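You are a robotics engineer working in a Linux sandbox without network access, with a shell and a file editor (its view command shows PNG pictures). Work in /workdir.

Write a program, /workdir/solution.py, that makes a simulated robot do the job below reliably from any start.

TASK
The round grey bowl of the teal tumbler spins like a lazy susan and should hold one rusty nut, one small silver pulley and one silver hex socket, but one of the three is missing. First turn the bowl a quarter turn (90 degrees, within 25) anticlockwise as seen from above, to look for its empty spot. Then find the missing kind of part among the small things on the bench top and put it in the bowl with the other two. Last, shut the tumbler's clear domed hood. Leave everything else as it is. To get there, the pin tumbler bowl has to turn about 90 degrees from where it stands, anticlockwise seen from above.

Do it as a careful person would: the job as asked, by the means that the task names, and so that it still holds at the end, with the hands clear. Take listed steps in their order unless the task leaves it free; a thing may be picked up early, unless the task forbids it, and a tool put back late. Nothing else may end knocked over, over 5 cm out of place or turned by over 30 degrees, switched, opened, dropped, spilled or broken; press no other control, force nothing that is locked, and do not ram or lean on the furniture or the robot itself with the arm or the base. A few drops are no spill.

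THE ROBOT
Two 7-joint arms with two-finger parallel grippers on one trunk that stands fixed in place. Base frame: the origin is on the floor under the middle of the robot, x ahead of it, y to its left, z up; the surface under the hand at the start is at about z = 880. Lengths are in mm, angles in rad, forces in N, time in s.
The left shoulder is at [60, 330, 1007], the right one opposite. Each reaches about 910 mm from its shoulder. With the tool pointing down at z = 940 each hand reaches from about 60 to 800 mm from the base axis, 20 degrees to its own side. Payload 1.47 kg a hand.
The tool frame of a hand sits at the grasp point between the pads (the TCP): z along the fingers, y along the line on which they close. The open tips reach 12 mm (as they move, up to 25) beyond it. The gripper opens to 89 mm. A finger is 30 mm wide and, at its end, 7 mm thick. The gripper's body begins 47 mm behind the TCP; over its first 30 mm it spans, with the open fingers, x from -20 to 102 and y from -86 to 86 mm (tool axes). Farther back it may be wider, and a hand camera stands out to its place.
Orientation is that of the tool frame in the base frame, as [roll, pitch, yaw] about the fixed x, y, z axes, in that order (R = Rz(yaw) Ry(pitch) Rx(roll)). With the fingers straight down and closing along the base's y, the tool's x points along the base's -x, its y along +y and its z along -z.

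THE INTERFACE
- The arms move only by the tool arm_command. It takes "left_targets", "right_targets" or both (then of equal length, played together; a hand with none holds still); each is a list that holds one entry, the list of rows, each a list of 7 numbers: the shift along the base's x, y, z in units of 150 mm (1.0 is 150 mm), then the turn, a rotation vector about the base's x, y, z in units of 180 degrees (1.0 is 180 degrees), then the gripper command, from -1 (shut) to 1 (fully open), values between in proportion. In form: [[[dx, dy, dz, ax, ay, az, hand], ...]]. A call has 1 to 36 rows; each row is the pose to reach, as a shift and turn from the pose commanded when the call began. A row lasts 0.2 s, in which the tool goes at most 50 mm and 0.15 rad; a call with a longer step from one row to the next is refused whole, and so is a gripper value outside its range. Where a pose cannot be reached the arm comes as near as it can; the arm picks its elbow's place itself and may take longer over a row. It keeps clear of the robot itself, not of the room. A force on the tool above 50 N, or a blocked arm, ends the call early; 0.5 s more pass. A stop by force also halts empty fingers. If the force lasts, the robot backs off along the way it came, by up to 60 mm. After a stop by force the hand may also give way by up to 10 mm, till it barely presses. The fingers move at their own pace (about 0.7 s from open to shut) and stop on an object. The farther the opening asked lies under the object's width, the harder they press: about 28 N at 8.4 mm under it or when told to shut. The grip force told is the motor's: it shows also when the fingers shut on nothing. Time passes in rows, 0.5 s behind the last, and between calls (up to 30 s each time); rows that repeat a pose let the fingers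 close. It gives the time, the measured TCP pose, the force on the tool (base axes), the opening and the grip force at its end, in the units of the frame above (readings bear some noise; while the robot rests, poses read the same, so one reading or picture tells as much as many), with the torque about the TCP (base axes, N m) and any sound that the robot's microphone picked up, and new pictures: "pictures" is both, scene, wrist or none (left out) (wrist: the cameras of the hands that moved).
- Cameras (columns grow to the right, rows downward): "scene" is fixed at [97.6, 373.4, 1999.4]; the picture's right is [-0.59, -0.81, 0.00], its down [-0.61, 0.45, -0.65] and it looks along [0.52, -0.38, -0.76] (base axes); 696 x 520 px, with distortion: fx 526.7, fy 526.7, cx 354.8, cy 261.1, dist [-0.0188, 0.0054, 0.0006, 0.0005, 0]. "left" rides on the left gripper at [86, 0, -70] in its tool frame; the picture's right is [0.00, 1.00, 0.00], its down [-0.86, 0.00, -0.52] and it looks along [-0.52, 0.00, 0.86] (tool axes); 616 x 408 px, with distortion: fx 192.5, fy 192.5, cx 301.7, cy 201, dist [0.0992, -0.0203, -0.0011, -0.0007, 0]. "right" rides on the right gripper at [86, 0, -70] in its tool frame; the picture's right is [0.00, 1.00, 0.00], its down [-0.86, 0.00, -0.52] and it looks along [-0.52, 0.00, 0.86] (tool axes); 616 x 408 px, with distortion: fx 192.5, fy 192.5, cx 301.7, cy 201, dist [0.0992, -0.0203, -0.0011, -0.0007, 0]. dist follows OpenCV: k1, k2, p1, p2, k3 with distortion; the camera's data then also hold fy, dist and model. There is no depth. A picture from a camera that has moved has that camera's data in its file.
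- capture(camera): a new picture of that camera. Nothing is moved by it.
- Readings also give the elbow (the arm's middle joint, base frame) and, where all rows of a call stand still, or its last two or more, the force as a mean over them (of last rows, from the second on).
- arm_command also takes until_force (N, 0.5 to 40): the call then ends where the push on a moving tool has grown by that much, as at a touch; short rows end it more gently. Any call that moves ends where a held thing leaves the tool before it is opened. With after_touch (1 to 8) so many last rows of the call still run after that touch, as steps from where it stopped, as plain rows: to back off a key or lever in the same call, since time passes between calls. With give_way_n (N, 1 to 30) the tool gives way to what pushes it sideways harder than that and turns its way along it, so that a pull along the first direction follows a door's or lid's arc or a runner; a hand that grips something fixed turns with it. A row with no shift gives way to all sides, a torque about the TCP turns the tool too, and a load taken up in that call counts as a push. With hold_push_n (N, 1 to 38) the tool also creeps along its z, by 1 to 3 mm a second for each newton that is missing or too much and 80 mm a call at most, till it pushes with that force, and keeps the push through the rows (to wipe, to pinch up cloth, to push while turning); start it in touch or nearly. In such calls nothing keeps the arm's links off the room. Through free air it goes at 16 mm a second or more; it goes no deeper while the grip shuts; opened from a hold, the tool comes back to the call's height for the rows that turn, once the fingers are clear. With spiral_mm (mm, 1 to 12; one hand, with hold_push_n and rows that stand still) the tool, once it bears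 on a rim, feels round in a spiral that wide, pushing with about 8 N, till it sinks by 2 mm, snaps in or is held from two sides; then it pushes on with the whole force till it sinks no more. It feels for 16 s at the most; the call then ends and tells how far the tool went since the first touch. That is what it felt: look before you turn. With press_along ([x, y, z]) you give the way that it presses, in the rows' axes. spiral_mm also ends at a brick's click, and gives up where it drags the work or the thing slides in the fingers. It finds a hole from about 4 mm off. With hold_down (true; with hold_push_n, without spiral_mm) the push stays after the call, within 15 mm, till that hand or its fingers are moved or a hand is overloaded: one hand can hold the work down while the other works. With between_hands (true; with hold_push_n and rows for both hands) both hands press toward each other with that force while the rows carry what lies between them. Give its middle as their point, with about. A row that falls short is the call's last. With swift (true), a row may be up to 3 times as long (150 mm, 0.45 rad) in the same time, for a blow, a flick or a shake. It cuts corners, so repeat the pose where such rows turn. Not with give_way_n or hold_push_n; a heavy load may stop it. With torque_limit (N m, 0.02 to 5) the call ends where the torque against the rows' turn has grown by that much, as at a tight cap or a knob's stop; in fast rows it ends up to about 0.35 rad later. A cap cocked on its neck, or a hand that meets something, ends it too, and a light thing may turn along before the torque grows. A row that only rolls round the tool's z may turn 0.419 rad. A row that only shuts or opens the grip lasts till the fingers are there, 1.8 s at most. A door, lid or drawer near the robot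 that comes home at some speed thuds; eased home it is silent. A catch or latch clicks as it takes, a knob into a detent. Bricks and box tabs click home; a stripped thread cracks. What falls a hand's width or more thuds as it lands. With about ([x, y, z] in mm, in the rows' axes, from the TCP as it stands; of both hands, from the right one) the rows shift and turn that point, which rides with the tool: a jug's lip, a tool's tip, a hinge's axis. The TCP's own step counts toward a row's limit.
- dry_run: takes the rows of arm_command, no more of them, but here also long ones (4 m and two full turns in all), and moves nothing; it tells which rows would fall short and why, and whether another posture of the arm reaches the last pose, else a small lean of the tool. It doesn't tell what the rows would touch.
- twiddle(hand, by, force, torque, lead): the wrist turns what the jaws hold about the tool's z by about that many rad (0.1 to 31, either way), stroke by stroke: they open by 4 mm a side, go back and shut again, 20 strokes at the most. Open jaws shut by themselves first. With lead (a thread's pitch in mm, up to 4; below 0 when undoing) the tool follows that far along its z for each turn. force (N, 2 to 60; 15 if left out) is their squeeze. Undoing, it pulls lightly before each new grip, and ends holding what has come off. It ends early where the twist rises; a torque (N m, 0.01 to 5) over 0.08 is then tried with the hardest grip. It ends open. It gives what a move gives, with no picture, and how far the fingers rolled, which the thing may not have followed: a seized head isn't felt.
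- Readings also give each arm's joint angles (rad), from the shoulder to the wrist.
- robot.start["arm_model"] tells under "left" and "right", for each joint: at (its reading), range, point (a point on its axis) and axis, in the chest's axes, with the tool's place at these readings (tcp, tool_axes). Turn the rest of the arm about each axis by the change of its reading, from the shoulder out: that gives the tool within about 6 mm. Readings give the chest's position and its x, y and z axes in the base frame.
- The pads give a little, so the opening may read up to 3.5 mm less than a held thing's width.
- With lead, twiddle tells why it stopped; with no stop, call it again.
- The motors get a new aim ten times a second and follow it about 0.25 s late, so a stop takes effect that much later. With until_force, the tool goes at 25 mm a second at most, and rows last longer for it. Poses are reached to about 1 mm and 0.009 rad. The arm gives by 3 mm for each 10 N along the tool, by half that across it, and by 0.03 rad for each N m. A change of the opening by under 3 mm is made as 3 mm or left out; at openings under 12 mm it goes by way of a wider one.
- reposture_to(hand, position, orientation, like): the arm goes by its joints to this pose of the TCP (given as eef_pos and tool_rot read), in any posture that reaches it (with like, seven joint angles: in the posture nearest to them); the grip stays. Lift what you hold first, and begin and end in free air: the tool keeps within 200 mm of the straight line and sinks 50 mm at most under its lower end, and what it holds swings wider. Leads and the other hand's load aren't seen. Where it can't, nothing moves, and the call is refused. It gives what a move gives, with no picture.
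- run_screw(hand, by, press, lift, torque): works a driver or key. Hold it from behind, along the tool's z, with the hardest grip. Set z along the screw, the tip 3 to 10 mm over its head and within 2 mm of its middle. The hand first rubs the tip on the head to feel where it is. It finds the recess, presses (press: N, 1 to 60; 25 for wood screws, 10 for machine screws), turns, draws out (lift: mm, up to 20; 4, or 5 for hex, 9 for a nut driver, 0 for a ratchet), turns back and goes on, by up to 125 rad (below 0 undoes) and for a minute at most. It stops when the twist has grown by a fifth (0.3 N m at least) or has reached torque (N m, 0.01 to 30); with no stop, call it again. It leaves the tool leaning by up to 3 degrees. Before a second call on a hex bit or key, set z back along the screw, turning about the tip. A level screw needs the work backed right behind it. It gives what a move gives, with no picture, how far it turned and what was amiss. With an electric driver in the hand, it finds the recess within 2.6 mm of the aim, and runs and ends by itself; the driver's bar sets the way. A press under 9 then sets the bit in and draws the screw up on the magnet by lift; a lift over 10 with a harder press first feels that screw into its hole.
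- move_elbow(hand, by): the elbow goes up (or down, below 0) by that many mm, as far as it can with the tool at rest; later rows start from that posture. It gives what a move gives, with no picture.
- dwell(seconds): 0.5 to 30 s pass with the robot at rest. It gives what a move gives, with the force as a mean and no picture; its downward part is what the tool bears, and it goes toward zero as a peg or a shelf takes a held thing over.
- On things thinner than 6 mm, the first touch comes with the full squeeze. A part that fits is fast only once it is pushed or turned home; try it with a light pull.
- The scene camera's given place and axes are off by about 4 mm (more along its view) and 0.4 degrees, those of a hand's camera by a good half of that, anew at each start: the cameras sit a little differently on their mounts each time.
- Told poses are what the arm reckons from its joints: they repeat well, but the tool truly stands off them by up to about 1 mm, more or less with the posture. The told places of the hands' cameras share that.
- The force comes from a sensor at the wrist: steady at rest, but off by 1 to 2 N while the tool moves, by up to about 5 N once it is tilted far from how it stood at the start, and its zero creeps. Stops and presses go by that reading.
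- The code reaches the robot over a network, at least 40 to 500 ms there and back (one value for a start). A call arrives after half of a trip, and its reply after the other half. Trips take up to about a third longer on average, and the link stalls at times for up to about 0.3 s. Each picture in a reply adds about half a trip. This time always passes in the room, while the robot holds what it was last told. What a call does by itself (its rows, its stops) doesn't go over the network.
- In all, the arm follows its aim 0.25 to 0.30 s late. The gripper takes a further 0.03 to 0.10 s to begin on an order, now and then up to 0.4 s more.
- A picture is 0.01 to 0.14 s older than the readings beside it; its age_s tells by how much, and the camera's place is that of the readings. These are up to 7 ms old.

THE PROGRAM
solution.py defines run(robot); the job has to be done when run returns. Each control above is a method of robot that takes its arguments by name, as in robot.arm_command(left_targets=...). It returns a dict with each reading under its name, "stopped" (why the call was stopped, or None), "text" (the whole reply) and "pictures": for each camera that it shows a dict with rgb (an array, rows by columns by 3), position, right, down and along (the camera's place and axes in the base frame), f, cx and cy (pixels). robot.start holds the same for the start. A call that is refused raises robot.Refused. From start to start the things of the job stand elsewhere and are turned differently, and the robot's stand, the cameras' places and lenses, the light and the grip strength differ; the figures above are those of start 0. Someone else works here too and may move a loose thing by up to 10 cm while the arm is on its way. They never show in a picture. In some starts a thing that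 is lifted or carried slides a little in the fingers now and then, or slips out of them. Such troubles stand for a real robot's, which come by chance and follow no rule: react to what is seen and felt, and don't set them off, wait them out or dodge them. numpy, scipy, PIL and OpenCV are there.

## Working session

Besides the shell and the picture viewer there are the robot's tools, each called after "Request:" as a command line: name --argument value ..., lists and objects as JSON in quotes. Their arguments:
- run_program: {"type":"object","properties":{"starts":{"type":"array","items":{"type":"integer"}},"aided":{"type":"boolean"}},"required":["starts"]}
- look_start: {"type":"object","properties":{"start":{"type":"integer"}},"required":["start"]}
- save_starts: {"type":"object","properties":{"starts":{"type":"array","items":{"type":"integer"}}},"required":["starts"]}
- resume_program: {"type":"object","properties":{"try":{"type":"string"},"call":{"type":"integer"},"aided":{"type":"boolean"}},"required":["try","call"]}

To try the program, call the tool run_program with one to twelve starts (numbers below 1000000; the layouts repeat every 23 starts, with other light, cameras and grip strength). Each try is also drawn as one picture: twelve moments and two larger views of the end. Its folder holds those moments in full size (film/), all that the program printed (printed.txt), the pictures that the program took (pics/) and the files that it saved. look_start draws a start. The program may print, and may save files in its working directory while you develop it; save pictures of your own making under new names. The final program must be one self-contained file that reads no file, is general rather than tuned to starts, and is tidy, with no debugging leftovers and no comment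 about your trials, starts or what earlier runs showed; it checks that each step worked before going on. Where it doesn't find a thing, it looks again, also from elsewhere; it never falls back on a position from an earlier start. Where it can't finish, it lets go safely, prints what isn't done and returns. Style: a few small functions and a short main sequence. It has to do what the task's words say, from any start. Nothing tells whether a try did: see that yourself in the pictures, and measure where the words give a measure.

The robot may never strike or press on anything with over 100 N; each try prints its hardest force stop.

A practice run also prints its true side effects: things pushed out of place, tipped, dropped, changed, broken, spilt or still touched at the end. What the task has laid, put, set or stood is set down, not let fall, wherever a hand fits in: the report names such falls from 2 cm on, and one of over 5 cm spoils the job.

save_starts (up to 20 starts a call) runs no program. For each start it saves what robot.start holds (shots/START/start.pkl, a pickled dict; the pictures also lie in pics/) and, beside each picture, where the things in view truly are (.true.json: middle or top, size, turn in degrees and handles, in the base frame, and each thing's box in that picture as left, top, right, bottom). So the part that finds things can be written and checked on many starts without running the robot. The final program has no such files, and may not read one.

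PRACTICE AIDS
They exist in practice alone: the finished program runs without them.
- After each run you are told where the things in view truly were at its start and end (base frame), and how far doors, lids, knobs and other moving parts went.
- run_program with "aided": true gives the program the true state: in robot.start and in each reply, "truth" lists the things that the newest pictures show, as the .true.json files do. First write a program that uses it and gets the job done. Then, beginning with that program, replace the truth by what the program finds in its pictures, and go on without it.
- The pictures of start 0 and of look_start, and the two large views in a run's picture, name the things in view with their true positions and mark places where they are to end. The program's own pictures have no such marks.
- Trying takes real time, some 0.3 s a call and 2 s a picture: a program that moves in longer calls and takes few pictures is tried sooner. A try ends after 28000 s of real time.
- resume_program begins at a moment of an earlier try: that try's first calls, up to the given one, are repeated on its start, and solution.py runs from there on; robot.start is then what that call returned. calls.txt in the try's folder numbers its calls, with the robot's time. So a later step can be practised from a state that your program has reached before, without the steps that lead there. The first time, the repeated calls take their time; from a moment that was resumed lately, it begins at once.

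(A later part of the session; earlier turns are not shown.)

```bash
cd /workdir && cat dev/build.sh && wc -l src/* && cat src/a_core.py src/b_see.py
```

```text
#!/bin/bash
cd /workdir/src
case $1 in
 aided) cat a_core.py b_truth.py c_plan.py d_steps.py z_log.py;;
 log) cat a_core.py b_see.py c_plan.py d_steps.py z_log.py;;
 final) cat a_core.py b_see.py c_plan.py d_steps.py;;
esac > ../solution.py
python -m py_compile ../solution.py
  182 src/a_core.py
  255 src/b_see.py
  165 src/c_plan.py
  258 src/d_steps.py
   36 src/z_log.py
  896 total
"""Turn the tumbler's bowl a quarter turn, add the part that it lacks and shut its hood.

The left hand does the work, guided by its own camera. Lengths are in mm, angles in degrees.
"""
from collections import namedtuple
from contextlib import suppress
from itertools import product

import cv2
import numpy as np
from scipy import ndimage
from scipy.spatial.transform import Rotation

BENCH = 880.0
UP = np.array([0.0, 0.0, 1.0])
OPEN = 89.0
LOOKOUT = np.array([330, 130, BENCH + 350])  # in front of the chest, high over the bench's edge
EASY_POSTURE = [0.3, -0.8, 0.6, 2.3, -1.25, 1.0, 1.45]  # rad, far from the joints' limits

# The tumbler's build, in its own frame: z along the bowl's axis, x towards its back.
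BASE = np.array([[-104, -110, BENCH], [116, 110, BENCH + 90]])
BACK = np.array([[103, -110, BENCH], [116, 110, BENCH + 221]])
DIAL = np.array([[-131, -78, BENCH], [-104, -46, BENCH + 60]])
FLOOR_RADIUS, FLOOR = 67.0, BENCH + 96
RIM_RADIUS, RIM = 82.5, BENCH + 160
HINGE = np.array([106, 0, BENCH + 221])
HANDLE = np.array([-221, 0, -117])  # the middle of the shut hood's handle, from the hinge
HANDLE_WIDTH = 70
HOOD_OPEN = 110
UPRIGHT = 10  # the most that the hand can lean inside the bowl

# Places for the hand in that frame: x, y, height over the bench, heading and tilt.
HOME = (-200, 0, 220, 0, 45)
PERCH = (-260, 0, 440, 0, 75)
BOWL_VIEWS = [(-200, 0, 300, 0, 60), (-120, 0, 230, 0, 45)]
NEAR_VIEWS = [(-200, 185, 320, 0, 45), (-260, 185, 250, 0, 30), (-260, 60, 250, 0, 30), (-260, -60, 250, 0, 30),
              (-260, -180, 250, 0, 30), (-260, -305, 250, -30, 30), (-200, -180, 320, 0, 45), (-120, -180, 320, 0, 45)]
FAR_VIEWS = [(-270, -380, 250, -50, 40), (-270, -460, 250, -60, 55), (-270, -120, 220, 0, 20), (-270, 120, 220, 0, 20),
             (-280, 310, 320, 10, 30), (-280, 440, 320, 25, 30), (-280, 570, 320, 40, 30), (-280, 700, 320, 50, 30)]

Kind = namedtuple("Kind", "name radius bore height rusty")
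KINDS = (Kind("rusty nut", 14.0, 5.0, 16.0, True), Kind("silver pulley", 9.0, 2.5, 16.0, False),
         Kind("hex socket", 12.5, 8.5, 34.0, False))
Part = namedtuple("Part", "kind foot lying score")  # lying: the heading of its axis, None if it stands
Bowl = namedtuple("Bowl", "tumbler parts view")
Grasp = namedtuple("Grasp", "pos heading tilt opening margin")


class Failure(Exception):
    """A step did not work."""


# ---------------------------------------------------------------- geometry and the arm

def turn(axis, degrees):
    return Rotation.from_euler(axis, degrees, degrees=True)


def unit(vectors):
    return vectors / np.maximum(np.linalg.norm(vectors, axis=-1, keepdims=True), 1e-9)


def lattice(middle, reach, count):
    steps = [np.linspace(-r, r, n) for _, r, n in np.broadcast(middle, reach, count)]
    return middle + np.stack(np.meshgrid(*steps, indexing="ij"), axis=-1).reshape(-1, len(steps))


def level_grid(middle, reach, cell):
    side = 2 * (reach // cell) + 1
    return lattice(middle, [reach, reach, 0], [side, side, 1]).reshape(side, side, 3)


def climb(score, start, rounds):
    """The best point of ever finer lattices, each given by its reach and its count of points a side."""
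    for reach, count in rounds:
        trials = lattice(start, reach, count)
        start = trials[np.argmax(score(trials))]
    return start


def tool_axes(heading, tilt):
    """Fingers leaning by tilt from straight down towards heading, the camera on the far side."""
    heading, tilt = np.broadcast_arrays(heading, tilt)
    return turn("ZYZ", np.stack([heading, 180 - tilt, np.full(tilt.shape, 180)], axis=-1))


class Frame:
    """The tumbler's frame."""

    def __init__(self, x, y, yaw):
        self.origin, self.yaw = np.array([x, y, 0.0]), yaw
        self.axes = turn("z", yaw).as_matrix()

    def at(self, points):
        return self.origin + np.asarray(points) @ self.axes.T

    def local(self, points):
        return (points - self.origin) @ self.axes

    def pose(self, place):
        x, y, height, heading, tilt = place
        return self.at([x, y, BENCH + height]), tool_axes(self.yaw + heading, tilt)


class Hand:
    """One arm, commanded by absolute poses: pairs of a position and a rotation."""

    def __init__(self, robot, side):
        self.robot, self.side, self.reply = robot, side, robot.start
        self.shoulder = np.add(robot.start["chest position"], robot.start["arm_model"][side]["point"][0])
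        self.opening, self.camera_shift = OPEN, np.zeros(3)
        self.pos, self.rot = self.measured()

    def read(self, name):
        return np.array(self.reply[f"{self.side}_{name}"], float)

    def measured(self):
        return self.read("eef_pos"), Rotation.from_euler("xyz", self.read("tool_rot"))

    def targets(self, poses):
        rows = [[*(pos - self.pos) / 150, *(rot * self.rot.inv()).as_rotvec() / np.pi, 2 * self.opening / OPEN - 1]
                for pos, rot in poses]
        return {f"{self.side}_targets": [rows]}

    def steps(self, poses, step):
        rows, (start, start_rot) = [], (self.pos, self.rot)
        for pos, rot in poses:
            swing = (rot * start_rot.inv()).as_rotvec()
            count = 1 + int(max(np.linalg.norm(pos - start) / step, np.linalg.norm(swing) / 0.13))
            rows += [(start + (pos - start) * t, Rotation.from_rotvec(swing * t) * start_rot)
                     for t in np.arange(1, count + 1) / count]
            start, start_rot = pos, rot
        return rows

    def move(self, *poses, step=40, **guard):
        """Go through the poses; tell whether the hand got there. Only a guarded move may stop, at a touch."""
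        rows = self.steps(poses, step)
        for first in range(0, len(rows), 36):
            batch = rows[first:first + 36]
            self.reply = self.robot.arm_command(**self.targets(batch), **guard)
            stop = self.reply["stopped"]
            if stop:
                self.pos, self.rot = self.measured()
                if guard and "force" in stop:
                    return False
                raise Failure(stop)
            self.pos, self.rot = batch[-1]
        if np.linalg.norm(self.read("eef_pos") - self.pos) > 10:
            raise Failure("the arm fell short of its aim")
        return True

    def raised(self, height):
        return self.pos + height * UP, self.rot

    def backed(self, distance):
        return self.pos + self.rot.apply([0, 0, -distance]), self.rot

    def grip(self, opening):
        self.opening = min(opening, OPEN)
        self.move((self.pos, self.rot))
        return float(self.read("grip_width"))

    def holds(self):
        return self.read("grip_width") > self.opening + 2

    def reaches(self, pose):
        return "fall short" not in self.robot.dry_run(**self.targets([pose]))["text"]

    def unwind(self, pose):
        """Go to a pose in free air and take up an easy posture there."""
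        self.move(pose)
        with suppress(self.robot.Refused):
            self.reply = self.robot.reposture_to(hand=self.side, position=list(self.pos), like=EASY_POSTURE,
                                                 orientation=list(self.rot.as_euler("xyz")))

    def look_from(self, pose):
        """Go to a pose in free air, bring the elbow back up there and take a picture at rest."""
        self.move(pose)
        if self.read("elbow")[2] < self.shoulder[2] + 250:
            self.robot.move_elbow(hand=self.side, by=150)
        self.reply = self.robot.dwell(seconds=0.5)
        return View(self.robot.capture(camera=self.side)["pictures"][self.side], self)


# ---------------------------------------------------------------- seeing the tumbler

def sample(image, pixels):
    count = pixels.size // 2
    rows = np.resize(pixels, (count // 2048 + 1, 2048, 2)).astype(np.float32)
    values = cv2.remap(image, rows, None, cv2.INTER_LINEAR, borderValue=[np.nan] * 4)
    return values.reshape(-1, *image.shape[2:])[:count].reshape(pixels.shape[:-1] + image.shape[2:])


class View:
    """A picture from the hand's camera, in which points of the room can be looked up."""

    def __init__(self, picture, hand):
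        self.axes = np.array([picture[axis] for axis in ("right", "down", "along")])
        self.position = picture["position"] + hand.camera_shift @ self.axes
        self.focus, self.middle = np.array([picture["f"], picture["fy"]]), np.array([picture["cx"], picture["cy"]])
        self.distortion, self.tool = picture["dist"], hand.measured()
        self.rgb = cv2.GaussianBlur(picture["rgb"].astype(np.float32), (0, 0), 0.6)
        self.log = np.log(self.rgb + 12)
        red, green, blue = np.moveaxis(np.log(self.rgb + 6), -1, 0)
        self.tone = np.dstack([red - green, green - blue, green])  # redness, yellowness, brightness
        self.hidden = self.hand_outline(hand.read("grip_width") / 2)

    def pixels(self, points):
        x, y, z = np.moveaxis((points - self.position) @ self.axes.T, -1, 0)
        x, y = np.clip([x, y] / np.maximum(z, 1e-3), -1.8, 1.8)
        k1, k2, p1, p2, k3 = self.distortion
        r2 = x * x + y * y
        gain = 1 + r2 * (k1 + r2 * (k2 + r2 * k3)) + 2 * (p1 * y + p2 * x)
        return np.stack([x * gain + p2 * r2, y * gain + p1 * r2], axis=-1) * self.focus + self.middle

    def on_hand(self, points):
        return self.tool[0] + self.tool[1].apply(points)

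    def hand_outline(self, pad):
        """The pixels that the fingers and the gripper may cover."""
        covered = np.zeros(self.rgb.shape[:2], np.uint8)
        tip = np.interp(pad, [22, 45], [26, 14])
        finger = [(pad - 1, tip), (pad + 8, tip), (pad + 15, -5), (55 + pad * 0.8, -45), (90, -65),
                  (0, -65), (0, -42), (pad - 1, -35)]
        for side, x in product((1, -1), (-16, 0, 16)):
            outline = self.pixels(self.on_hand([(x, side * y, z) for y, z in finger]))
            cv2.fillPoly(covered, [outline.round().astype(np.int32)], 1)
        return covered > 0

    def at(self, image, points):
        """The image's values at the points; NaN where they are outside it or hidden by the hand."""
        image = image.astype(np.float32)
        image[self.hidden] = np.nan
        return sample(image, self.pixels(points))

    def contrast(self, lines):
        """How clear an edge the picture has along lines, which are rows of points."""
        pixels = self.pixels(lines)
        across = unit(np.gradient(pixels, axis=-2))[..., ::-1] * [1, -1]
        step = np.linalg.norm(sample(self.rgb, pixels + across) - sample(self.rgb, pixels - across), axis=-1)
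        return np.sqrt(np.nan_to_num(step)).mean(axis=-1)


def camera_error(views):
    """How far the camera sits off its told place, from the edges of the open fingers in the views."""
    edges = [((16.5, 47, 12), (16.5, 51.5, 12)), ((16.5, 52.5, 10.5), (16.5, 52.5, 1)),
             ((9, 44.5, 11.5), (-8, 44.5, 11.5)), ((-12, 44.5, 7.5), (-12, 44.5, -16.5))]
    lines = [np.linspace(*edge, 8) * [1, side, 1] for edge in edges for side in (1, -1)]

    def score(shifts):
        return sum(view.contrast(view.on_hand(line) - (shifts @ view.axes)[:, None])
                   for view in views for line in lines)

    return climb(score, np.zeros(3), [(12, 25), (1, 9)])


def placed(points, frames):
    """Points of the tumbler in each of the frames, which are rows of x, y and yaw."""
    return points @ turn("z", frames[:, 2:]).as_matrix().transpose(0, 2, 1) + frames[:, None] * [1, 1, 0]


def spot_tumbler(view):
    """The tumbler's rough frame, from the outline of its teal body; None if it is not in view."""
    red, green, blue = np.moveaxis(view.rgb, -1, 0)
    teal = (np.minimum(green, blue) > 1.4 * red + 10) & (blue < 1.3 * green)
    back = lattice([103, 0, RIM + 20], [0, 100, 30], [1, 2, 3])
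    body = np.vstack([back, lattice([-97, 0, BASE[1, 2]], [0, 90, 0], [1, 7, 1])])
    around = np.vstack([back * [1, 1.2, 1], lattice([-120, 0, BENCH], [0, 95, 0], [1, 4, 1]),
                        lattice([-90, 0, BENCH], [0, 150, 0], [1, 2, 1])])
    frames = lattice(LOOKOUT * [1, 1, 0] + [370, 0, 0], [350, 500, 30], [89, 126, 5])
    inside, outside = (np.nan_to_num(view.at(teal, placed(points, frames))).mean(axis=1) for points in (body, around))
    best = np.argmax(inside - outside)
    return Frame(*frames[best]) if inside[best] - outside[best] > 0.7 else None


def fit_tumbler(views, rough):
    """The frame near a rough one in which the edges of the bowl and the body fit the views best."""
    around = turn("z", np.arange(0, 360, 7.5)[:, None])
    edges = [around.apply([RIM_RADIUS, 0, RIM]), around.apply([FLOOR_RADIUS, 0, FLOOR])]
    edges += [np.linspace((104, y, BENCH + 130), (104, y, BENCH + 215), 12) for y in (-109, 109)]
    edges += [np.linspace((-95, y, BENCH + 88), (-50, y, BENCH + 88), 12) for y in (-105, 105)]

    def score(frames):
        return sum(view.contrast(placed(edge, frames)) * len(edge) for view in views for edge in edges)

    rounds = [([24, 24, 12], [25, 25, 13]), (2, 9), (0.5, 7)]
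    return Frame(*climb(score, np.array([*rough.origin[:2], rough.yaw]), rounds))


def bowl_turn(first, bowl):
    """How far the bowl has turned anticlockwise, from the places of its two parts."""
    places = [[complex(*each.tumbler.local(each.parts[kind].foot)[:2]) * each.parts[kind].score
               for kind in contents(first)] for each in (first, bowl)]
    return np.degrees(np.angle(np.vdot(*places)))


def contents(bowl):
    """The two kinds that show most clearly in the bowl."""
    return sorted(bowl.parts, key=lambda kind: bowl.parts[kind].score)[1:]


def has_gained(before, bowl):
    """Whether the bowl's floor shows a patch of a part's size that it did not show before."""
    floor = level_grid([0, 0, FLOOR + 10], 62, 2)
    inside = np.hypot(floor[..., 0], floor[..., 1]) < 62
    old = before.view.at(before.view.log, before.tumbler.at(floor[inside]))

    def change(frames):
        step = np.nan_to_num(bowl.view.at(bowl.view.log, placed(floor[inside], frames)) - old)
        return np.linalg.norm(step - np.median(step, axis=1, keepdims=True), axis=-1)

    start = np.array([*bowl.tumbler.origin[:2], bowl.tumbler.yaw])
    aligned = climb(lambda frames: -change(frames).mean(axis=1), start, [([2, 2, 9], 7), ([0.5, 0.5, 1.5], 5)])
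    patches = np.zeros(inside.shape)
    patches[inside] = change(aligned[None])[0]
    dbg("gain", 100 * ndimage.uniform_filter(patches, 11).max())
    return ndimage.uniform_filter(patches, 11).max() > 0.27


def handle_edges(view, tumbler, angles, shift):
    """How clearly all four sides of the hood's handle show at each of the angles; NaN out of view."""
    section = lattice(HANDLE + [0, shift, 0], [10.5, 0, 2.5], [2, 1, 2])
    corners = tumbler.at(HINGE + section @ turn("y", angles[:, None]).as_matrix().transpose(0, 2, 1))
    rows, each = view.pixels(corners)[..., 1], np.arange(len(angles))
    top, bottom = corners[each, rows.argmin(axis=1)], corners[each, rows.argmax(axis=1)]
    half = tumbler.axes[:, 1] * HANDLE_WIDTH / 2
    outline = [top - half, top + half, bottom + half, bottom - half]
    sides = [view.contrast(np.linspace(outline[i - 1], outline[i], 10, axis=1)[:, 1:-1]) for i in range(4)]
    return np.where(np.min(sides, axis=0) > 0, np.prod(sides, axis=0) ** 0.25, np.nan)


def hood_angle(views, tumbler):
    """The hood's angle, from where its black handle stands on its arc; None if that is not seen."""
    angles = np.arange(-1, HOOD_OPEN + 1.1, 0.5)
    scores = [[handle_edges(view, tumbler, angles, shift) for view in views] for shift in np.linspace(-4.5, 4.5, 7)]
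    score = np.ma.masked_invalid(scores).mean(axis=1).filled(0).max(axis=0)
    dbg("hood", angles[np.argmax(score)], score.max(), score[abs(angles - angles[np.argmax(score)]) > 8].max())
    return np.clip(angles[np.argmax(score)], 0, HOOD_OPEN) if score.max() > 5.3 else None


# ---------------------------------------------------------------- seeing the small parts

def bench_tone(views, tumbler):
    patch = tumbler.at(lattice([-200, 0, BENCH], [80, 200, 0], [20, 40, 1]))
    return np.nanmedian([view.at(view.tone, patch) for view in views], axis=(0, 1))


def oddness(tone):
    """From 0 for the colours of the bench, lit or shaded, to 1 for any other; tone is told from the bench's."""
    redder, yellower, brighter = np.moveaxis(tone, -1, 0)
    shade = np.maximum(-brighter, 0)
    off = [abs(redder - 0.06 * shade - 0.01) / (0.12 + 0.06 * shade), shade - yellower / 0.15, (shade - 0.4) / 0.8]
    return np.nan_to_num(np.clip((np.max(off, axis=0) - 0.4) / 0.6, 0, 1), nan=1)


def finish(tone, kind):
    """Where the colour suits the kind: rusty, or else neither rusty nor blue."""
    redder, yellower, _ = np.moveaxis(tone, -1, 0)
    rust = (redder > 0.18) & (redder < 0.8) & (yellower > 0.03)
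    return rust if kind.rusty else ~rust & ((redder > -0.35) | (yellower > -0.3))


def offsets(cell):
    """The cells of a kernel as complex numbers, in mm from its middle."""
    return level_grid([0, 0, 0], 28, cell) @ [1, 1j, 0]


def within(distance, limit):
    return np.clip(0.5 + (limit - distance) / 2, 0, 1)


def match(field, kernel):
    """The field's weighted mean under the kernel, everywhere; complex values count as directions."""
    parts = (np.real, np.imag) if np.iscomplexobj(kernel) else (np.real,)
    return sum(cv2.filter2D(np.float32(part(field)), -1, part(kernel) / abs(kernel).sum()) for part in parts)


def slopes(view, points):
    """Which way the picture brightens on a grid of points, and how its edges lie there (as doubled angles)."""
    image = view.at(view.log, points)
    slope = np.nan_to_num(np.gradient(image, axis=0) + 1j * np.gradient(image, axis=1))
    grey, power, faint = slope.mean(axis=-1), (abs(slope) ** 2).mean(axis=-1), 0.035
    return grey / np.hypot(abs(grey), faint), (slope ** 2).mean(axis=-1) / (power + faint ** 2)


def standing(view, wood, kind, feet):
    """How much each point of a 1 mm grid looks like the foot of an upright part: a ring round a dark bore."""
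    tops, z = feet + kind.height * UP, offsets(1)
    (rising, edges), outward = slopes(view, tops), np.exp(1j * np.angle(z))
    bore = match(rising, within(abs(abs(z) - kind.bore), 1.3) * outward)
    rim = match(edges, within(abs(abs(z) - kind.radius + 1), 1.3) * outward ** 2)
    colour = match(finish(view.at(view.tone, tops) - wood, kind), within(abs(z), kind.radius - 2))
    return np.prod(np.clip([bore, 0.1 + 1.3 * rim, 1.5 * colour], 0, 1), axis=0)


def lying(view, wood, kind, feet, headings):
    """The same for a part on its side, for each heading: a patch that is not wood, streaked lengthways."""
    tops, scores = feet + 1.6 * kind.radius * UP, []
    edges, tone = slopes(view, tops)[1], view.at(view.tone, tops) - wood
    odd, suits = oddness(tone), finish(tone, kind)
    for axis in np.exp(1j * np.radians(headings)):
        z = offsets(1) / axis
        along, across = abs(z.real) - kind.height / 2, abs(z.imag) - kind.radius
        top = within(along, -2) * within(across, -0.45 * kind.radius)
        around = (1 - within(along, 4) * within(across, 3)) * within(abs(z), 27)
        streaks = match(edges, -within(along, -5) * within(across, -3) * axis ** 2)
        patch = match(odd, top) - match(odd, around)
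        scores.append(np.sqrt(np.prod(np.clip([streaks, patch, 2 * match(suits, top) - 0.5], 0, 1), axis=0)))
    return scores


def agreed(scores):
    """The mean of the three best views, since others may be blocked."""
    return np.sort(scores, axis=0)[-3:].mean(axis=0)


def locate(views, wood, kind, middle, reach, headings=()):
    """The likeliest place of such a part within reach of middle: upright, or lying along one of the headings."""
    feet = level_grid(middle, reach + 28, 1)
    score = agreed([[standing(view, wood, kind, feet), *lying(view, wood, kind, feet, headings)] for view in views])
    score *= np.linalg.norm(feet - middle, axis=-1) <= reach
    pose, i, j = np.unravel_index(np.argmax(score), score.shape)
    return Part(kind, feet[i, j], [None, *headings][pose], score.max())


def likeliest_part(views, room, kind):
    """Among the small things that rise from the open bench, the one most like the kind; None if there are none."""
    z, level = abs(offsets(room.CELL)), room.grid + 0.75 * kind.height * UP
    odd = [oddness(view.at(view.tone, level) - room.wood) for view in views]
    score = agreed([match(each, within(z, 8)) - match(each, within(abs(z - 24), 3)) for each in odd])
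    score *= room.is_open(room.grid, kind)
    peaks = (score == ndimage.maximum_filter(score, 15)) & (score > 0.2)
    spots = room.grid[peaks][np.argsort(-score[peaks])][:10]
    parts = [locate(views, room.wood, kind, spot, 16, range(0, 180, 10)) for spot in spots]
    parts = [part for part in parts if room.is_open(part.foot[None], kind)[0]]
    dbg("parts", *[f"{p.score:.2f} {room.tumbler.local(p.foot)[:2].round()} {p.lying}" for p in sorted(parts, key=lambda p: -p.score)[:3]])
    return max(parts, key=lambda part: part.score, default=None)
```

```bash
cd /workdir && cat src/c_plan.py src/d_steps.py src/z_log.py
```

```text
# ---------------------------------------------------------------- room for the hand

def box_distance(points, box):
    outside = np.maximum(box[0] - points, points - box[1])
    return np.linalg.norm(np.maximum(outside, 0), axis=-1) + np.minimum(outside.max(axis=-1), 0)


def tumbler_distance(points):
    """How far points in the tumbler's frame are from it, with its hood open."""
    x, y, z = np.moveaxis(points, -1, 0)
    wall = np.interp(z, [FLOOR, RIM], [FLOOR_RADIUS, RIM_RADIUS - 3]) + 1.5
    bowl = np.hypot(np.hypot(x, y) - wall, np.maximum(z - RIM, 0)) - 2
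    x, y, z = np.moveaxis((points - HINGE) @ turn("y", HOOD_OPEN).as_matrix(), -1, 0)
    shell = np.hypot(np.minimum(x + 102, 0), y) - 108
    hood = np.linalg.norm([shell, np.maximum(abs(z + 66) - 66, 0), np.maximum(x, 0)], axis=0) - 2
    return np.min([bowl, hood] + [box_distance(points, box) for box in (BASE, BACK, DIAL)], axis=0)


def bare_wood(view, wood):
    """The pixels that show the bench top: plain wood, and shaded wood that joins it."""
    redder, yellower, brighter = np.moveaxis(view.tone - wood, -1, 0)
    shade = np.maximum(-brighter, 0)
    plain = (abs(redder) < 0.05) & (abs(yellower - 0.03) < 0.08) & (shade < 0.3)
    shaded = (abs(redder - 0.02 - 0.06 * shade) < 0.07 + 0.06 * shade) & (yellower > 0.1 * shade - 0.08) & (shade < 1.2)
    shaded = ndimage.binary_opening(shaded & ~view.hidden, np.ones((3, 3)))
    return ndimage.binary_propagation(ndimage.binary_opening(plain & shaded, np.ones((7, 7))), mask=shaded)


class Room:
    """A map of the bench. Wherever its bare top cannot be seen something stands, and what is wide is also tall."""

    X, Y, CELL = (-420, 260), (-760, 900), 2
    LOW, TALL, HANDLES = BENCH + 30, BENCH + 300, BENCH + 210

    def __init__(self, tumbler, views):
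        x, y = np.meshgrid(np.arange(*self.X, self.CELL), np.arange(*self.Y, self.CELL), indexing="ij")
        plan = np.dstack([x, y, np.full(x.shape, BENCH)])
        self.tumbler, self.grid, self.wood = tumbler, tumbler.at(plan), bench_tone(views, tumbler)
        bare = [bare_wood(view, self.wood) for view in views]
        seen = [sum(view.at(mask, self.grid + height * UP) > 0.5 for view, mask in zip(views, bare)) >= 2
                for height in (0, 25)]
        self.edge = x[np.argmax(seen[0].sum(axis=1) > 100), 0]
        taken = ~(seen[0] & seen[1]) & (x > self.edge + 30) & (box_distance(plan, BASE) > 18)
        self.taken = ndimage.binary_opening(taken, np.ones((3, 3)))
        self.tall = self.taken & (self.away_from(self.away_from(~self.taken) > 30) < 45)
        self.to_tall, self.to_any = self.away_from(self.tall), self.away_from(self.taken)

    def away_from(self, cells):
        return (ndimage.distance_transform_edt(~cells) - ndimage.distance_transform_edt(cells)) * self.CELL

    def read(self, field, local):
        cells = (local[..., :2] - [self.X[0], self.Y[0]]) / self.CELL
        return ndimage.map_coordinates(field, np.moveaxis(cells, -1, 0), order=1, mode="nearest")

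    def is_open(self, feet, kind):
        """Whether such a part could rest there, on the bench and outside the machines."""
        local = self.tumbler.local(feet)
        free = np.minimum(self.read(self.to_tall, local) + 3, box_distance(local, BASE))
        return (free > 0.7 * kind.radius) & (box_distance(local, DIAL) > 0) & (local[..., 0] > self.edge)

    def forget(self, part):
        """Take a part off the map, so that the hand may come close to it."""
        others = self.taken & (np.linalg.norm(self.grid - part.foot, axis=-1) > part.kind.height * 0.75)
        self.to_any = self.away_from(others)

    def open_spot(self):
        """A place near the tumbler with free bench all round it."""
        local = self.tumbler.local(self.grid)
        free = np.min([self.to_any, box_distance(local, BASE), local[..., 0] - self.edge], axis=0)
        return self.grid.reshape(-1, 3)[np.argmax(free - 0.15 * abs(local[..., 1]))]

    def distance(self, points):
        """How far points are from anything. High up, handles may stand out from the machines' fronts."""
        local = self.tumbler.local(points)
        z = local[..., 2]
        tall, handles, low = (self.read(self.to_tall, local), self.read(self.to_tall, local + [35, 0, 0]),
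                              self.read(self.to_any, local))
        tall = np.minimum(tall, np.maximum(handles, self.HANDLES - z))
        over = [np.where(z > top, np.hypot(np.maximum(away, 0), z - top), away)
                for away, top in ((tall, self.TALL), (low, self.LOW))]
        return np.min([tumbler_distance(local), *over], axis=0)


def hand_balls(opening):
    """The fingers, the gripper and its camera as balls (x, y, z, radius) in the tool's frame."""
    pad, knuckle = opening / 2, 46.5 + 0.4 * opening
    rods = [((-11, pad + 4, 21), (-11, pad + 8, -16), 4), ((11, pad + 4, 21), (11, pad + 8, -16), 4),
            ((0, pad + 7, -22), (0, knuckle, -46), 7.5),
            ((-8, 38, -59), (-21, 31, -145), 12), ((14, 38, -59), (21, 31, -145), 12),
            ((-45, 10, -92), (-45, 10, -110), 14), ((89, 0, -79), (88, 0, -80), 21),
            ((0, 40, -160), (0, 52, -160), 10), ((0, 0, -180), (0, 0, -250), 40)]
    balls = [(x, side * y, z, radius) for start, end, radius in rods for side in (1, -1)
             for x, y, z in np.linspace(start, end, 2 + int(np.linalg.norm(np.subtract(start, end)) / radius))]
    return np.unique(balls, axis=0)


def clearance(hand, room, pos, rot, opening):
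    """The room's least distance from the hand and wrist, for rows of poses; far below 0 out of reach."""
    balls, axes = hand_balls(opening), rot.as_matrix().reshape(-1, 3, 3)
    centres = pos[:, None] + balls[:, :3] @ axes.transpose(0, 2, 1)
    along = axes[:, :, 2]
    flange = pos - 247 * along
    across = unit(np.cross(hand.shoulder - flange, along))
    wrist = flange + 76 * np.cross(along, across)
    housing = np.stack([wrist - 50 * across, wrist, wrist + 50 * across], axis=1)
    free = np.minimum((room.distance(centres) - balls[:, 3]).min(axis=1), room.distance(housing).min(axis=1) - 45)
    return np.where(np.linalg.norm(wrist - hand.shoulder, axis=1) < 635, free, -1000)


def route(hand, room, start, goal, rot):
    """Poses from start to goal that bend away from whatever is near."""
    path = [start]
    while np.linalg.norm(goal - path[-1]) > 20:
        ahead = unit(goal - path[-1])
        ways = unit(lattice(ahead, 1.01, 5))
        ways = ways[ways @ ahead > 0.35]
        free = clearance(hand, room, path[-1] + 12 * ways, rot, hand.opening)
        path.append(path[-1] + 12 * ways[np.argmax(np.minimum(free, 30) + 5 * ways @ ahead)])
    return [(pos, rot) for pos in path[::2] + [goal]]


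def span(part, heading):
    """The part's width between jaws of that heading."""
    if part.lying is None:
        return np.full(heading.shape, 2 * part.kind.radius)
    skew = np.radians(heading - part.lying)
    return 2 * part.kind.radius * abs(np.cos(skew)) + part.kind.height * abs(np.sin(skew))


def grip_point(part, foot, heading, tilt):
    """Where the TCP is while the pads hold the part, when that rests on foot."""
    under_tips = part.kind.height / 4 if part.lying is None else 3
    height = under_tips + 10 * np.cos(np.radians(tilt)) + 15 * np.sin(np.radians(tilt))
    return foot + np.multiply.outer(height, UP) - tool_axes(heading, tilt).apply([0, 0, 15])


def plan_grasp(hand, room, part, foot, tilts, rise, held_width=None):
    """The hand's pose and opening round the part on foot that leave most room, there and rise higher up."""
    heading, tilt = np.array(list(product(range(-90, 91, 2), tilts)), float).T
    pos, rot = grip_point(part, foot, heading, tilt), tool_axes(heading, tilt)
    width = span(part, heading) if held_width is None else np.full(len(pos), held_width)
    plans = []
    for opening in np.arange(6, 31, 6) + width.min():
        free = np.min([clearance(hand, room, pos + up * UP, rot, opening) for up in (0, rise / 2, rise)], axis=0)
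        margin = np.minimum(free, (opening - width) / 2 + 1)
        merit = (np.minimum(margin, 11) + 0.05 * np.minimum(free, 40) + 4 * (tilt <= UPRIGHT) * (margin > 5)
                 - 0.2 * width - 0.005 * abs(heading + 20) - 0.01 * tilt)
        i = np.argmax(merit)
        plans.append((merit[i], Grasp(pos[i], heading[i], tilt[i], opening, margin[i])))
    grasp = max(plans, key=lambda plan: plan[0])[1]
    dbg("plan", np.round(room.tumbler.local(grasp.pos)), grasp[1:])
    if grasp.margin < -4:
        raise Failure(f"there is no room for the hand round the {part.kind.name}")
    return grasp


def empty_spot(bowl, kinds):
    """The place on the near half of the bowl's floor that is farthest from its wall and from those parts."""
    middle = bowl.tumbler.at([0, 0, FLOOR])
    spots = bowl.tumbler.at(lattice([-18, 0, FLOOR], [6, 24, 0], [5, 17, 1]))
    room = [np.linalg.norm(spots - bowl.parts[kind].foot, axis=1) - kind.radius for kind in kinds]
    room.append(FLOOR_RADIUS - 10 - np.linalg.norm(spots - middle, axis=1))
    return spots[np.argmax(np.min(room, axis=0))]


# ---------------------------------------------------------------- turning the bowl

def get_ready(robot, hand):
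    """Move the idle hand out of the way, and turn the working one's camera to the far side."""
    idle = Hand(robot, "right")
    idle.move((idle.pos + [-100, -250, 60], idle.rot))
    hand.move((hand.pos, turn("z", 90) * hand.rot), (hand.pos, tool_axes(0, 0)))


def find_tumbler(hand):
    """Look round for the tumbler, and calibrate the camera over the bench in front of it."""
    for heading, tilt in ((0, 55), (-35, 55), (35, 55), (0, 70)):
        rough = spot_tumbler(hand.look_from((LOOKOUT, tool_axes(heading, tilt))))
        if rough:
            views = [hand.look_from(rough.pose(place)) for place in (BOWL_VIEWS[0], HOME)]
            hand.camera_shift = camera_error(views)
            dbg("rough", rough.origin, rough.yaw, "shift", hand.camera_shift)
            return rough
    raise Failure("the tumbler is nowhere to be seen")


def look_in_bowl(hand, tumbler):
    """Measure the tumbler's frame anew, and the likeliest place in its bowl for each kind of part."""
    hand.opening = OPEN
    TAG[0] = "bowl"
    views = [hand.look_from(tumbler.pose(place)) for place in BOWL_VIEWS]
    hand.move(tumbler.pose(HOME))
    tumbler = fit_tumbler(views, tumbler)
    wood, floor = bench_tone(views, tumbler), tumbler.at([0, 0, FLOOR])
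    parts = {kind: locate(views, wood, kind, floor, 55) for kind in KINDS}
    dbg("bowl", tumbler.origin[:2], float(tumbler.yaw), *[f"{p.score:.2f} {tumbler.local(p.foot)[:2].round()}" for p in parts.values()])
    return Bowl(tumbler, parts, views[-1])


def read_bowl(hand, tumbler):
    """Look in the bowl till two of its parts show clearly."""
    for _ in range(3):
        bowl = look_in_bowl(hand, tumbler)
        if all(bowl.parts[kind].score > 0.3 for kind in contents(bowl)):
            return bowl
        tumbler = bowl.tumbler
    raise Failure("the two parts in the bowl cannot be made out")


def rim_pose(tumbler, angle, back=0):
    """Jaws astride the bowl's leaning wall at that angle, or drawn back from there."""
    spin = turn("z", angle)
    rot = turn("z", tumbler.yaw) * spin * turn("y", 10) * tool_axes(90, 0)
    return tumbler.at(spin.apply([RIM_RADIUS - 2, 0, RIM - 4])) + rot.apply([0, 0, -back]), rot


def stroke_rim(hand, tumbler, by):
    """Pinch the near side of the rim and carry it round the bowl's axis."""
    angles, home = 172 + np.linspace(-by / 2, by / 2, 16), tumbler.pose(HOME)[0]
    above = rim_pose(tumbler, angles[0], back=70)
    hand.opening = 30
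    hand.move((home, above[1]), above)
    if hand.move(rim_pose(tumbler, angles[0]), step=5, until_force=5) and hand.grip(0) > 1:
        dbg("rim", hand.read("grip_width"), hand.read("wrist_force"))
        hand.move(*[rim_pose(tumbler, angle) for angle in angles[1:]], until_force=20)
        dbg("rim end", hand.read("grip_width"), hand.read("wrist_force"))
    hand.grip(30)
    hand.move(hand.backed(70), (home, hand.rot))


def turn_bowl(hand, tumbler):
    """Turn the bowl till its parts stand a quarter turn on from where they were."""
    first = bowl = read_bowl(hand, tumbler)
    for _ in range(6):
        left = 90 - bowl_turn(first, bowl)
        dbg("left", left)
        if abs(left) < 8:
            return bowl
        stroke_rim(hand, bowl.tumbler, left / np.ceil(abs(left) / 50))
        bowl = read_bowl(hand, bowl.tumbler)
    raise Failure("the bowl does not follow the hand")


# ---------------------------------------------------------------- adding the missing part

def search_bench(hand, tumbler, kind):
    """Map the bench and find such a part on it, first round the tumbler and then farther off."""
    hand.opening, views = 0, []
    for places, least in ((NEAR_VIEWS, 0.55), (FAR_VIEWS, 0.4)):
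        hand.unwind(tumbler.pose(PERCH))
        TAG[0] = "survey"
        views += [hand.look_from(pose) for pose in map(tumbler.pose, places) if hand.reaches(pose)]
        hand.move(tumbler.pose(BOWL_VIEWS[0]))
        room = Room(tumbler, views)
        part = likeliest_part(views, room, kind)
        TAG[0] = "other"
        if part and part.score > least:
            room.forget(part)
            return room, part
    raise Failure(f"no {kind.name} is to be seen on the bench")


def go_home(hand, room):
    start = hand.raised(max(BENCH + 80 - hand.pos[2], 0))[0]
    hand.move(*route(hand, room, start, room.tumbler.pose(HOME)[0], hand.rot))


def come_from_home(hand, room, grasp, rise):
    rot = tool_axes(grasp.heading, grasp.tilt)
    hand.move(*route(hand, room, grasp.pos + rise * UP, room.tumbler.pose(HOME)[0], rot)[::-1])


def pick(hand, room, part, grasp):
    hand.opening = grasp.opening
    come_from_home(hand, room, grasp, 50)
    if not hand.move((grasp.pos, hand.rot), step=5, until_force=5):
        raise Failure(f"the hand met something on its way to the {part.kind.name}")
    hand.grip(0)
    dbg("width", hand.read("grip_width"), hand.read("wrist_force"))
    if not hand.holds():
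        raise Failure(f"the fingers missed the {part.kind.name}")
    hand.move(hand.raised(50), step=10)


def lower(hand, place):
    """Sink towards the place till what is held touches down, let go of it and rise again."""
    top = hand.pos, hand.rot
    try:
        hand.move((place.pos + 15 * UP, hand.rot), step=5, until_force=4)
        if hand.pos[2] > place.pos[2] + 25:
            raise Failure("something is in the way of the part")
        hand.move((place.pos - 15 * UP, hand.rot), step=2, until_force=3)
        dbg("touched down at", hand.pos - place.pos, hand.read("wrist_force"), hand.read("grip_width"))
        hand.grip(min(place.opening, hand.read("grip_width") + 14))
    finally:
        hand.move(top, step=10)


def put_on_bench(hand, room, part, tilt):
    place = plan_grasp(hand, room, part, room.open_spot(), [tilt], 50, hand.read("grip_width"))
    above = place.pos + 50 * UP
    hand.move(*route(hand, room, hand.pos, above, hand.rot), (above, tool_axes(place.heading, tilt)))
    lower(hand, place)


def put_in_bowl(hand, room, part, spot):
    rise = RIM - FLOOR + 25
    place = plan_grasp(hand, room, part, spot, [UPRIGHT], rise, hand.read("grip_width"))
    go_home(hand, room)
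    come_from_home(hand, room, place, rise)
    lower(hand, place)


def bring(hand, room, part, spot):
    """Take the part to that spot in the bowl, or out onto the open bench if only a leaning hand can get at it."""
    grasp = plan_grasp(hand, room, part, part.foot, range(UPRIGHT, 61, 5), 50)
    try:
        pick(hand, room, part, grasp)
        if grasp.tilt <= UPRIGHT:
            put_in_bowl(hand, room, part, spot)
        else:
            put_on_bench(hand, room, part, grasp.tilt)
    except Failure as trouble:
        print("Trying again:", trouble)
        if hand.holds():
            go_home(hand, room)
            put_on_bench(hand, room, part, grasp.tilt)
    go_home(hand, room)


def add_missing_part(hand, bowl):
    """Bring the kind that the bowl lacks, as often as it takes till the bowl shows it."""
    present = contents(bowl)
    kind, = set(KINDS) - set(present)
    for _ in range(8):
        room, part = search_bench(hand, bowl.tumbler, kind)
        bring(hand, room, part, empty_spot(bowl, present))
        before, bowl = bowl, look_in_bowl(hand, bowl.tumbler)
        if has_gained(before, bowl):
            return bowl
    raise Failure(f"the {kind.name} could not be brought to the bowl")


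# ---------------------------------------------------------------- shutting the hood

def look_at_hood(hand, tumbler):
    """The hood's angle, from a low view and a high one."""
    hand.opening = OPEN
    for side in (-100, 100, 0):
        TAG[0] = "hood"
        low = hand.look_from(tumbler.pose((-250, side, 220, 0, 60)))
        hand.unwind(tumbler.pose(PERCH))
        TAG[0] = "hood2"
        angle = hood_angle([low, hand.look_from(tumbler.pose(PERCH))], tumbler)
        if angle is not None:
            return angle
    raise Failure("the hood's handle cannot be made out")


def handle_pose(tumbler, angle, taken_at, back=0):
    """Jaws round the ends of the hood's handle, having turned with it since the angle taken_at."""
    rot = tool_axes(tumbler.yaw, np.interp(taken_at, [37, 73, 110], [38, 55, 95]) + taken_at - angle)
    return tumbler.at(HINGE + turn("y", angle).apply(HANDLE - [4, 0, 1])) + rot.apply([0, 0, -8 - back]), rot


def stroke_hood(hand, tumbler, start):
    """Swing the hood by its handle for a part of its way; tell whether it was felt to come home."""
    end, home = start - start / (start // 42 + 1), False
    hand.move(handle_pose(tumbler, start, start, back=60))
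    if hand.move(handle_pose(tumbler, start, start), step=5, until_force=5):
        hand.grip(HANDLE_WIDTH - 4)
    dbg("tab", hand.read("grip_width"), hand.read("wrist_force"), hand.read("joint angles"))
    if hand.holds():
        slow = min(start, 6)
        hand.move(*[handle_pose(tumbler, angle, start) for angle in np.linspace(start, max(end, slow), 16)])
        dbg("swung", hand.read("grip_width"), hand.read("wrist_force"), hand.read("joint angles"))
        if end < slow or slow == 0:
            last = [handle_pose(tumbler, angle, start) for angle in np.linspace(slow, -4, 24)]
            home = not hand.move(*last, until_force=8)
            dbg("home", home, hand.pos - handle_pose(tumbler, 0, start)[0], hand.read("wrist_force"))
    hand.grip(OPEN)
    hand.move(hand.backed(80))
    return home


def shut_hood(hand, tumbler):
    """Bring the hood down stroke by stroke, till it is both felt and seen to be shut."""
    angle = look_at_hood(hand, tumbler)
    for _ in range(7):
        home = stroke_hood(hand, tumbler, angle)
        angle = look_at_hood(hand, tumbler)
        if home and angle < 4:
            return
    raise Failure("the hood does not shut")


# ---------------------------------------------------------------- the job

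def let_go(hand):
    """Rest whatever is held on what is under it, open the fingers and draw back."""
    with suppress(Failure, hand.robot.Refused):
        if hand.holds():
            hand.move(hand.raised(BENCH - hand.pos[2]), step=5, until_force=4)
    with suppress(Failure, hand.robot.Refused):
        hand.grip(hand.read("grip_width") + 15)
        hand.move(hand.backed(60), until_force=10)


def run(robot):
    hand = Hand(robot, "left")
    to_do = ["turning the bowl", "adding the missing part", "shutting the hood"]
    try:
        get_ready(robot, hand)
        bowl = turn_bowl(hand, find_tumbler(hand))
        to_do.pop(0)
        bowl = add_missing_part(hand, bowl)
        to_do.pop(0)
        shut_hood(hand, bowl.tumbler)
    except (Failure, robot.Refused) as trouble:
        let_go(hand)
        print(f"Not done: {', '.join(to_do)} ({trouble})")


# ---- dev harness
import pickle, traceback
TAG = ["other"]
NOTES = []
def dbg(*a): NOTES.append(" ".join(str(np.round(x, 1)) if isinstance(x, (float, np.ndarray)) else str(tuple(round(float(v), 1) for v in x)) if isinstance(x, tuple) else str(x) for x in a))
_print = print
def print(*a): _print(*a); dbg("PRINT", *a)
if "STATE" not in globals(): STATE = {}
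class Spy:
    def __init__(self, robot):
        self.robot, self.start, self.Refused, self.log = robot, robot.start, robot.Refused, []
        self.note("start", {}, robot.start)
    def note(self, name, kw, r):
        for t in r.get("truth", []) or []: STATE[t["name"]] = t
        e = {k: v for k, v in r.items() if k not in ("text", "pictures")}
        e.update(call=name, tag=TAG[0], opts={k: v for k, v in kw.items() if "targets" not in k}, state=dict(STATE), pictures=r.get("pictures"))
        heard = [l for l in r["text"].split("\n") if "heard" in l]
        if heard: dbg("   [", len(self.log), heard, "]")
        if r.get("stopped"): dbg("   [", len(self.log), "stopped:", r["stopped"][:60], r.get("left_wrist_force"), "]")
        self.log.append(e)
    def __getattr__(self, name):
        def call(**kw):
            r = getattr(self.robot, name)(**kw); self.note(name, kw, r); return r
        return call
real_run = run
def run(robot):
    np.set_printoptions(precision=1, suppress=True, linewidth=200)
    spy = Spy(robot)
    try: real_run(spy)
    except Exception: print("CRASH " + traceback.format_exc()[-150:]); dbg(traceback.format_exc())
    for e in spy.log:
        for p in (e["pictures"] or {}).values(): p.pop("rgb", None)
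    pickle.dump(spy.log, open("log.pkl", "wb"))
    open("notes.txt", "w").write("\n".join(NOTES) + "\n")
```

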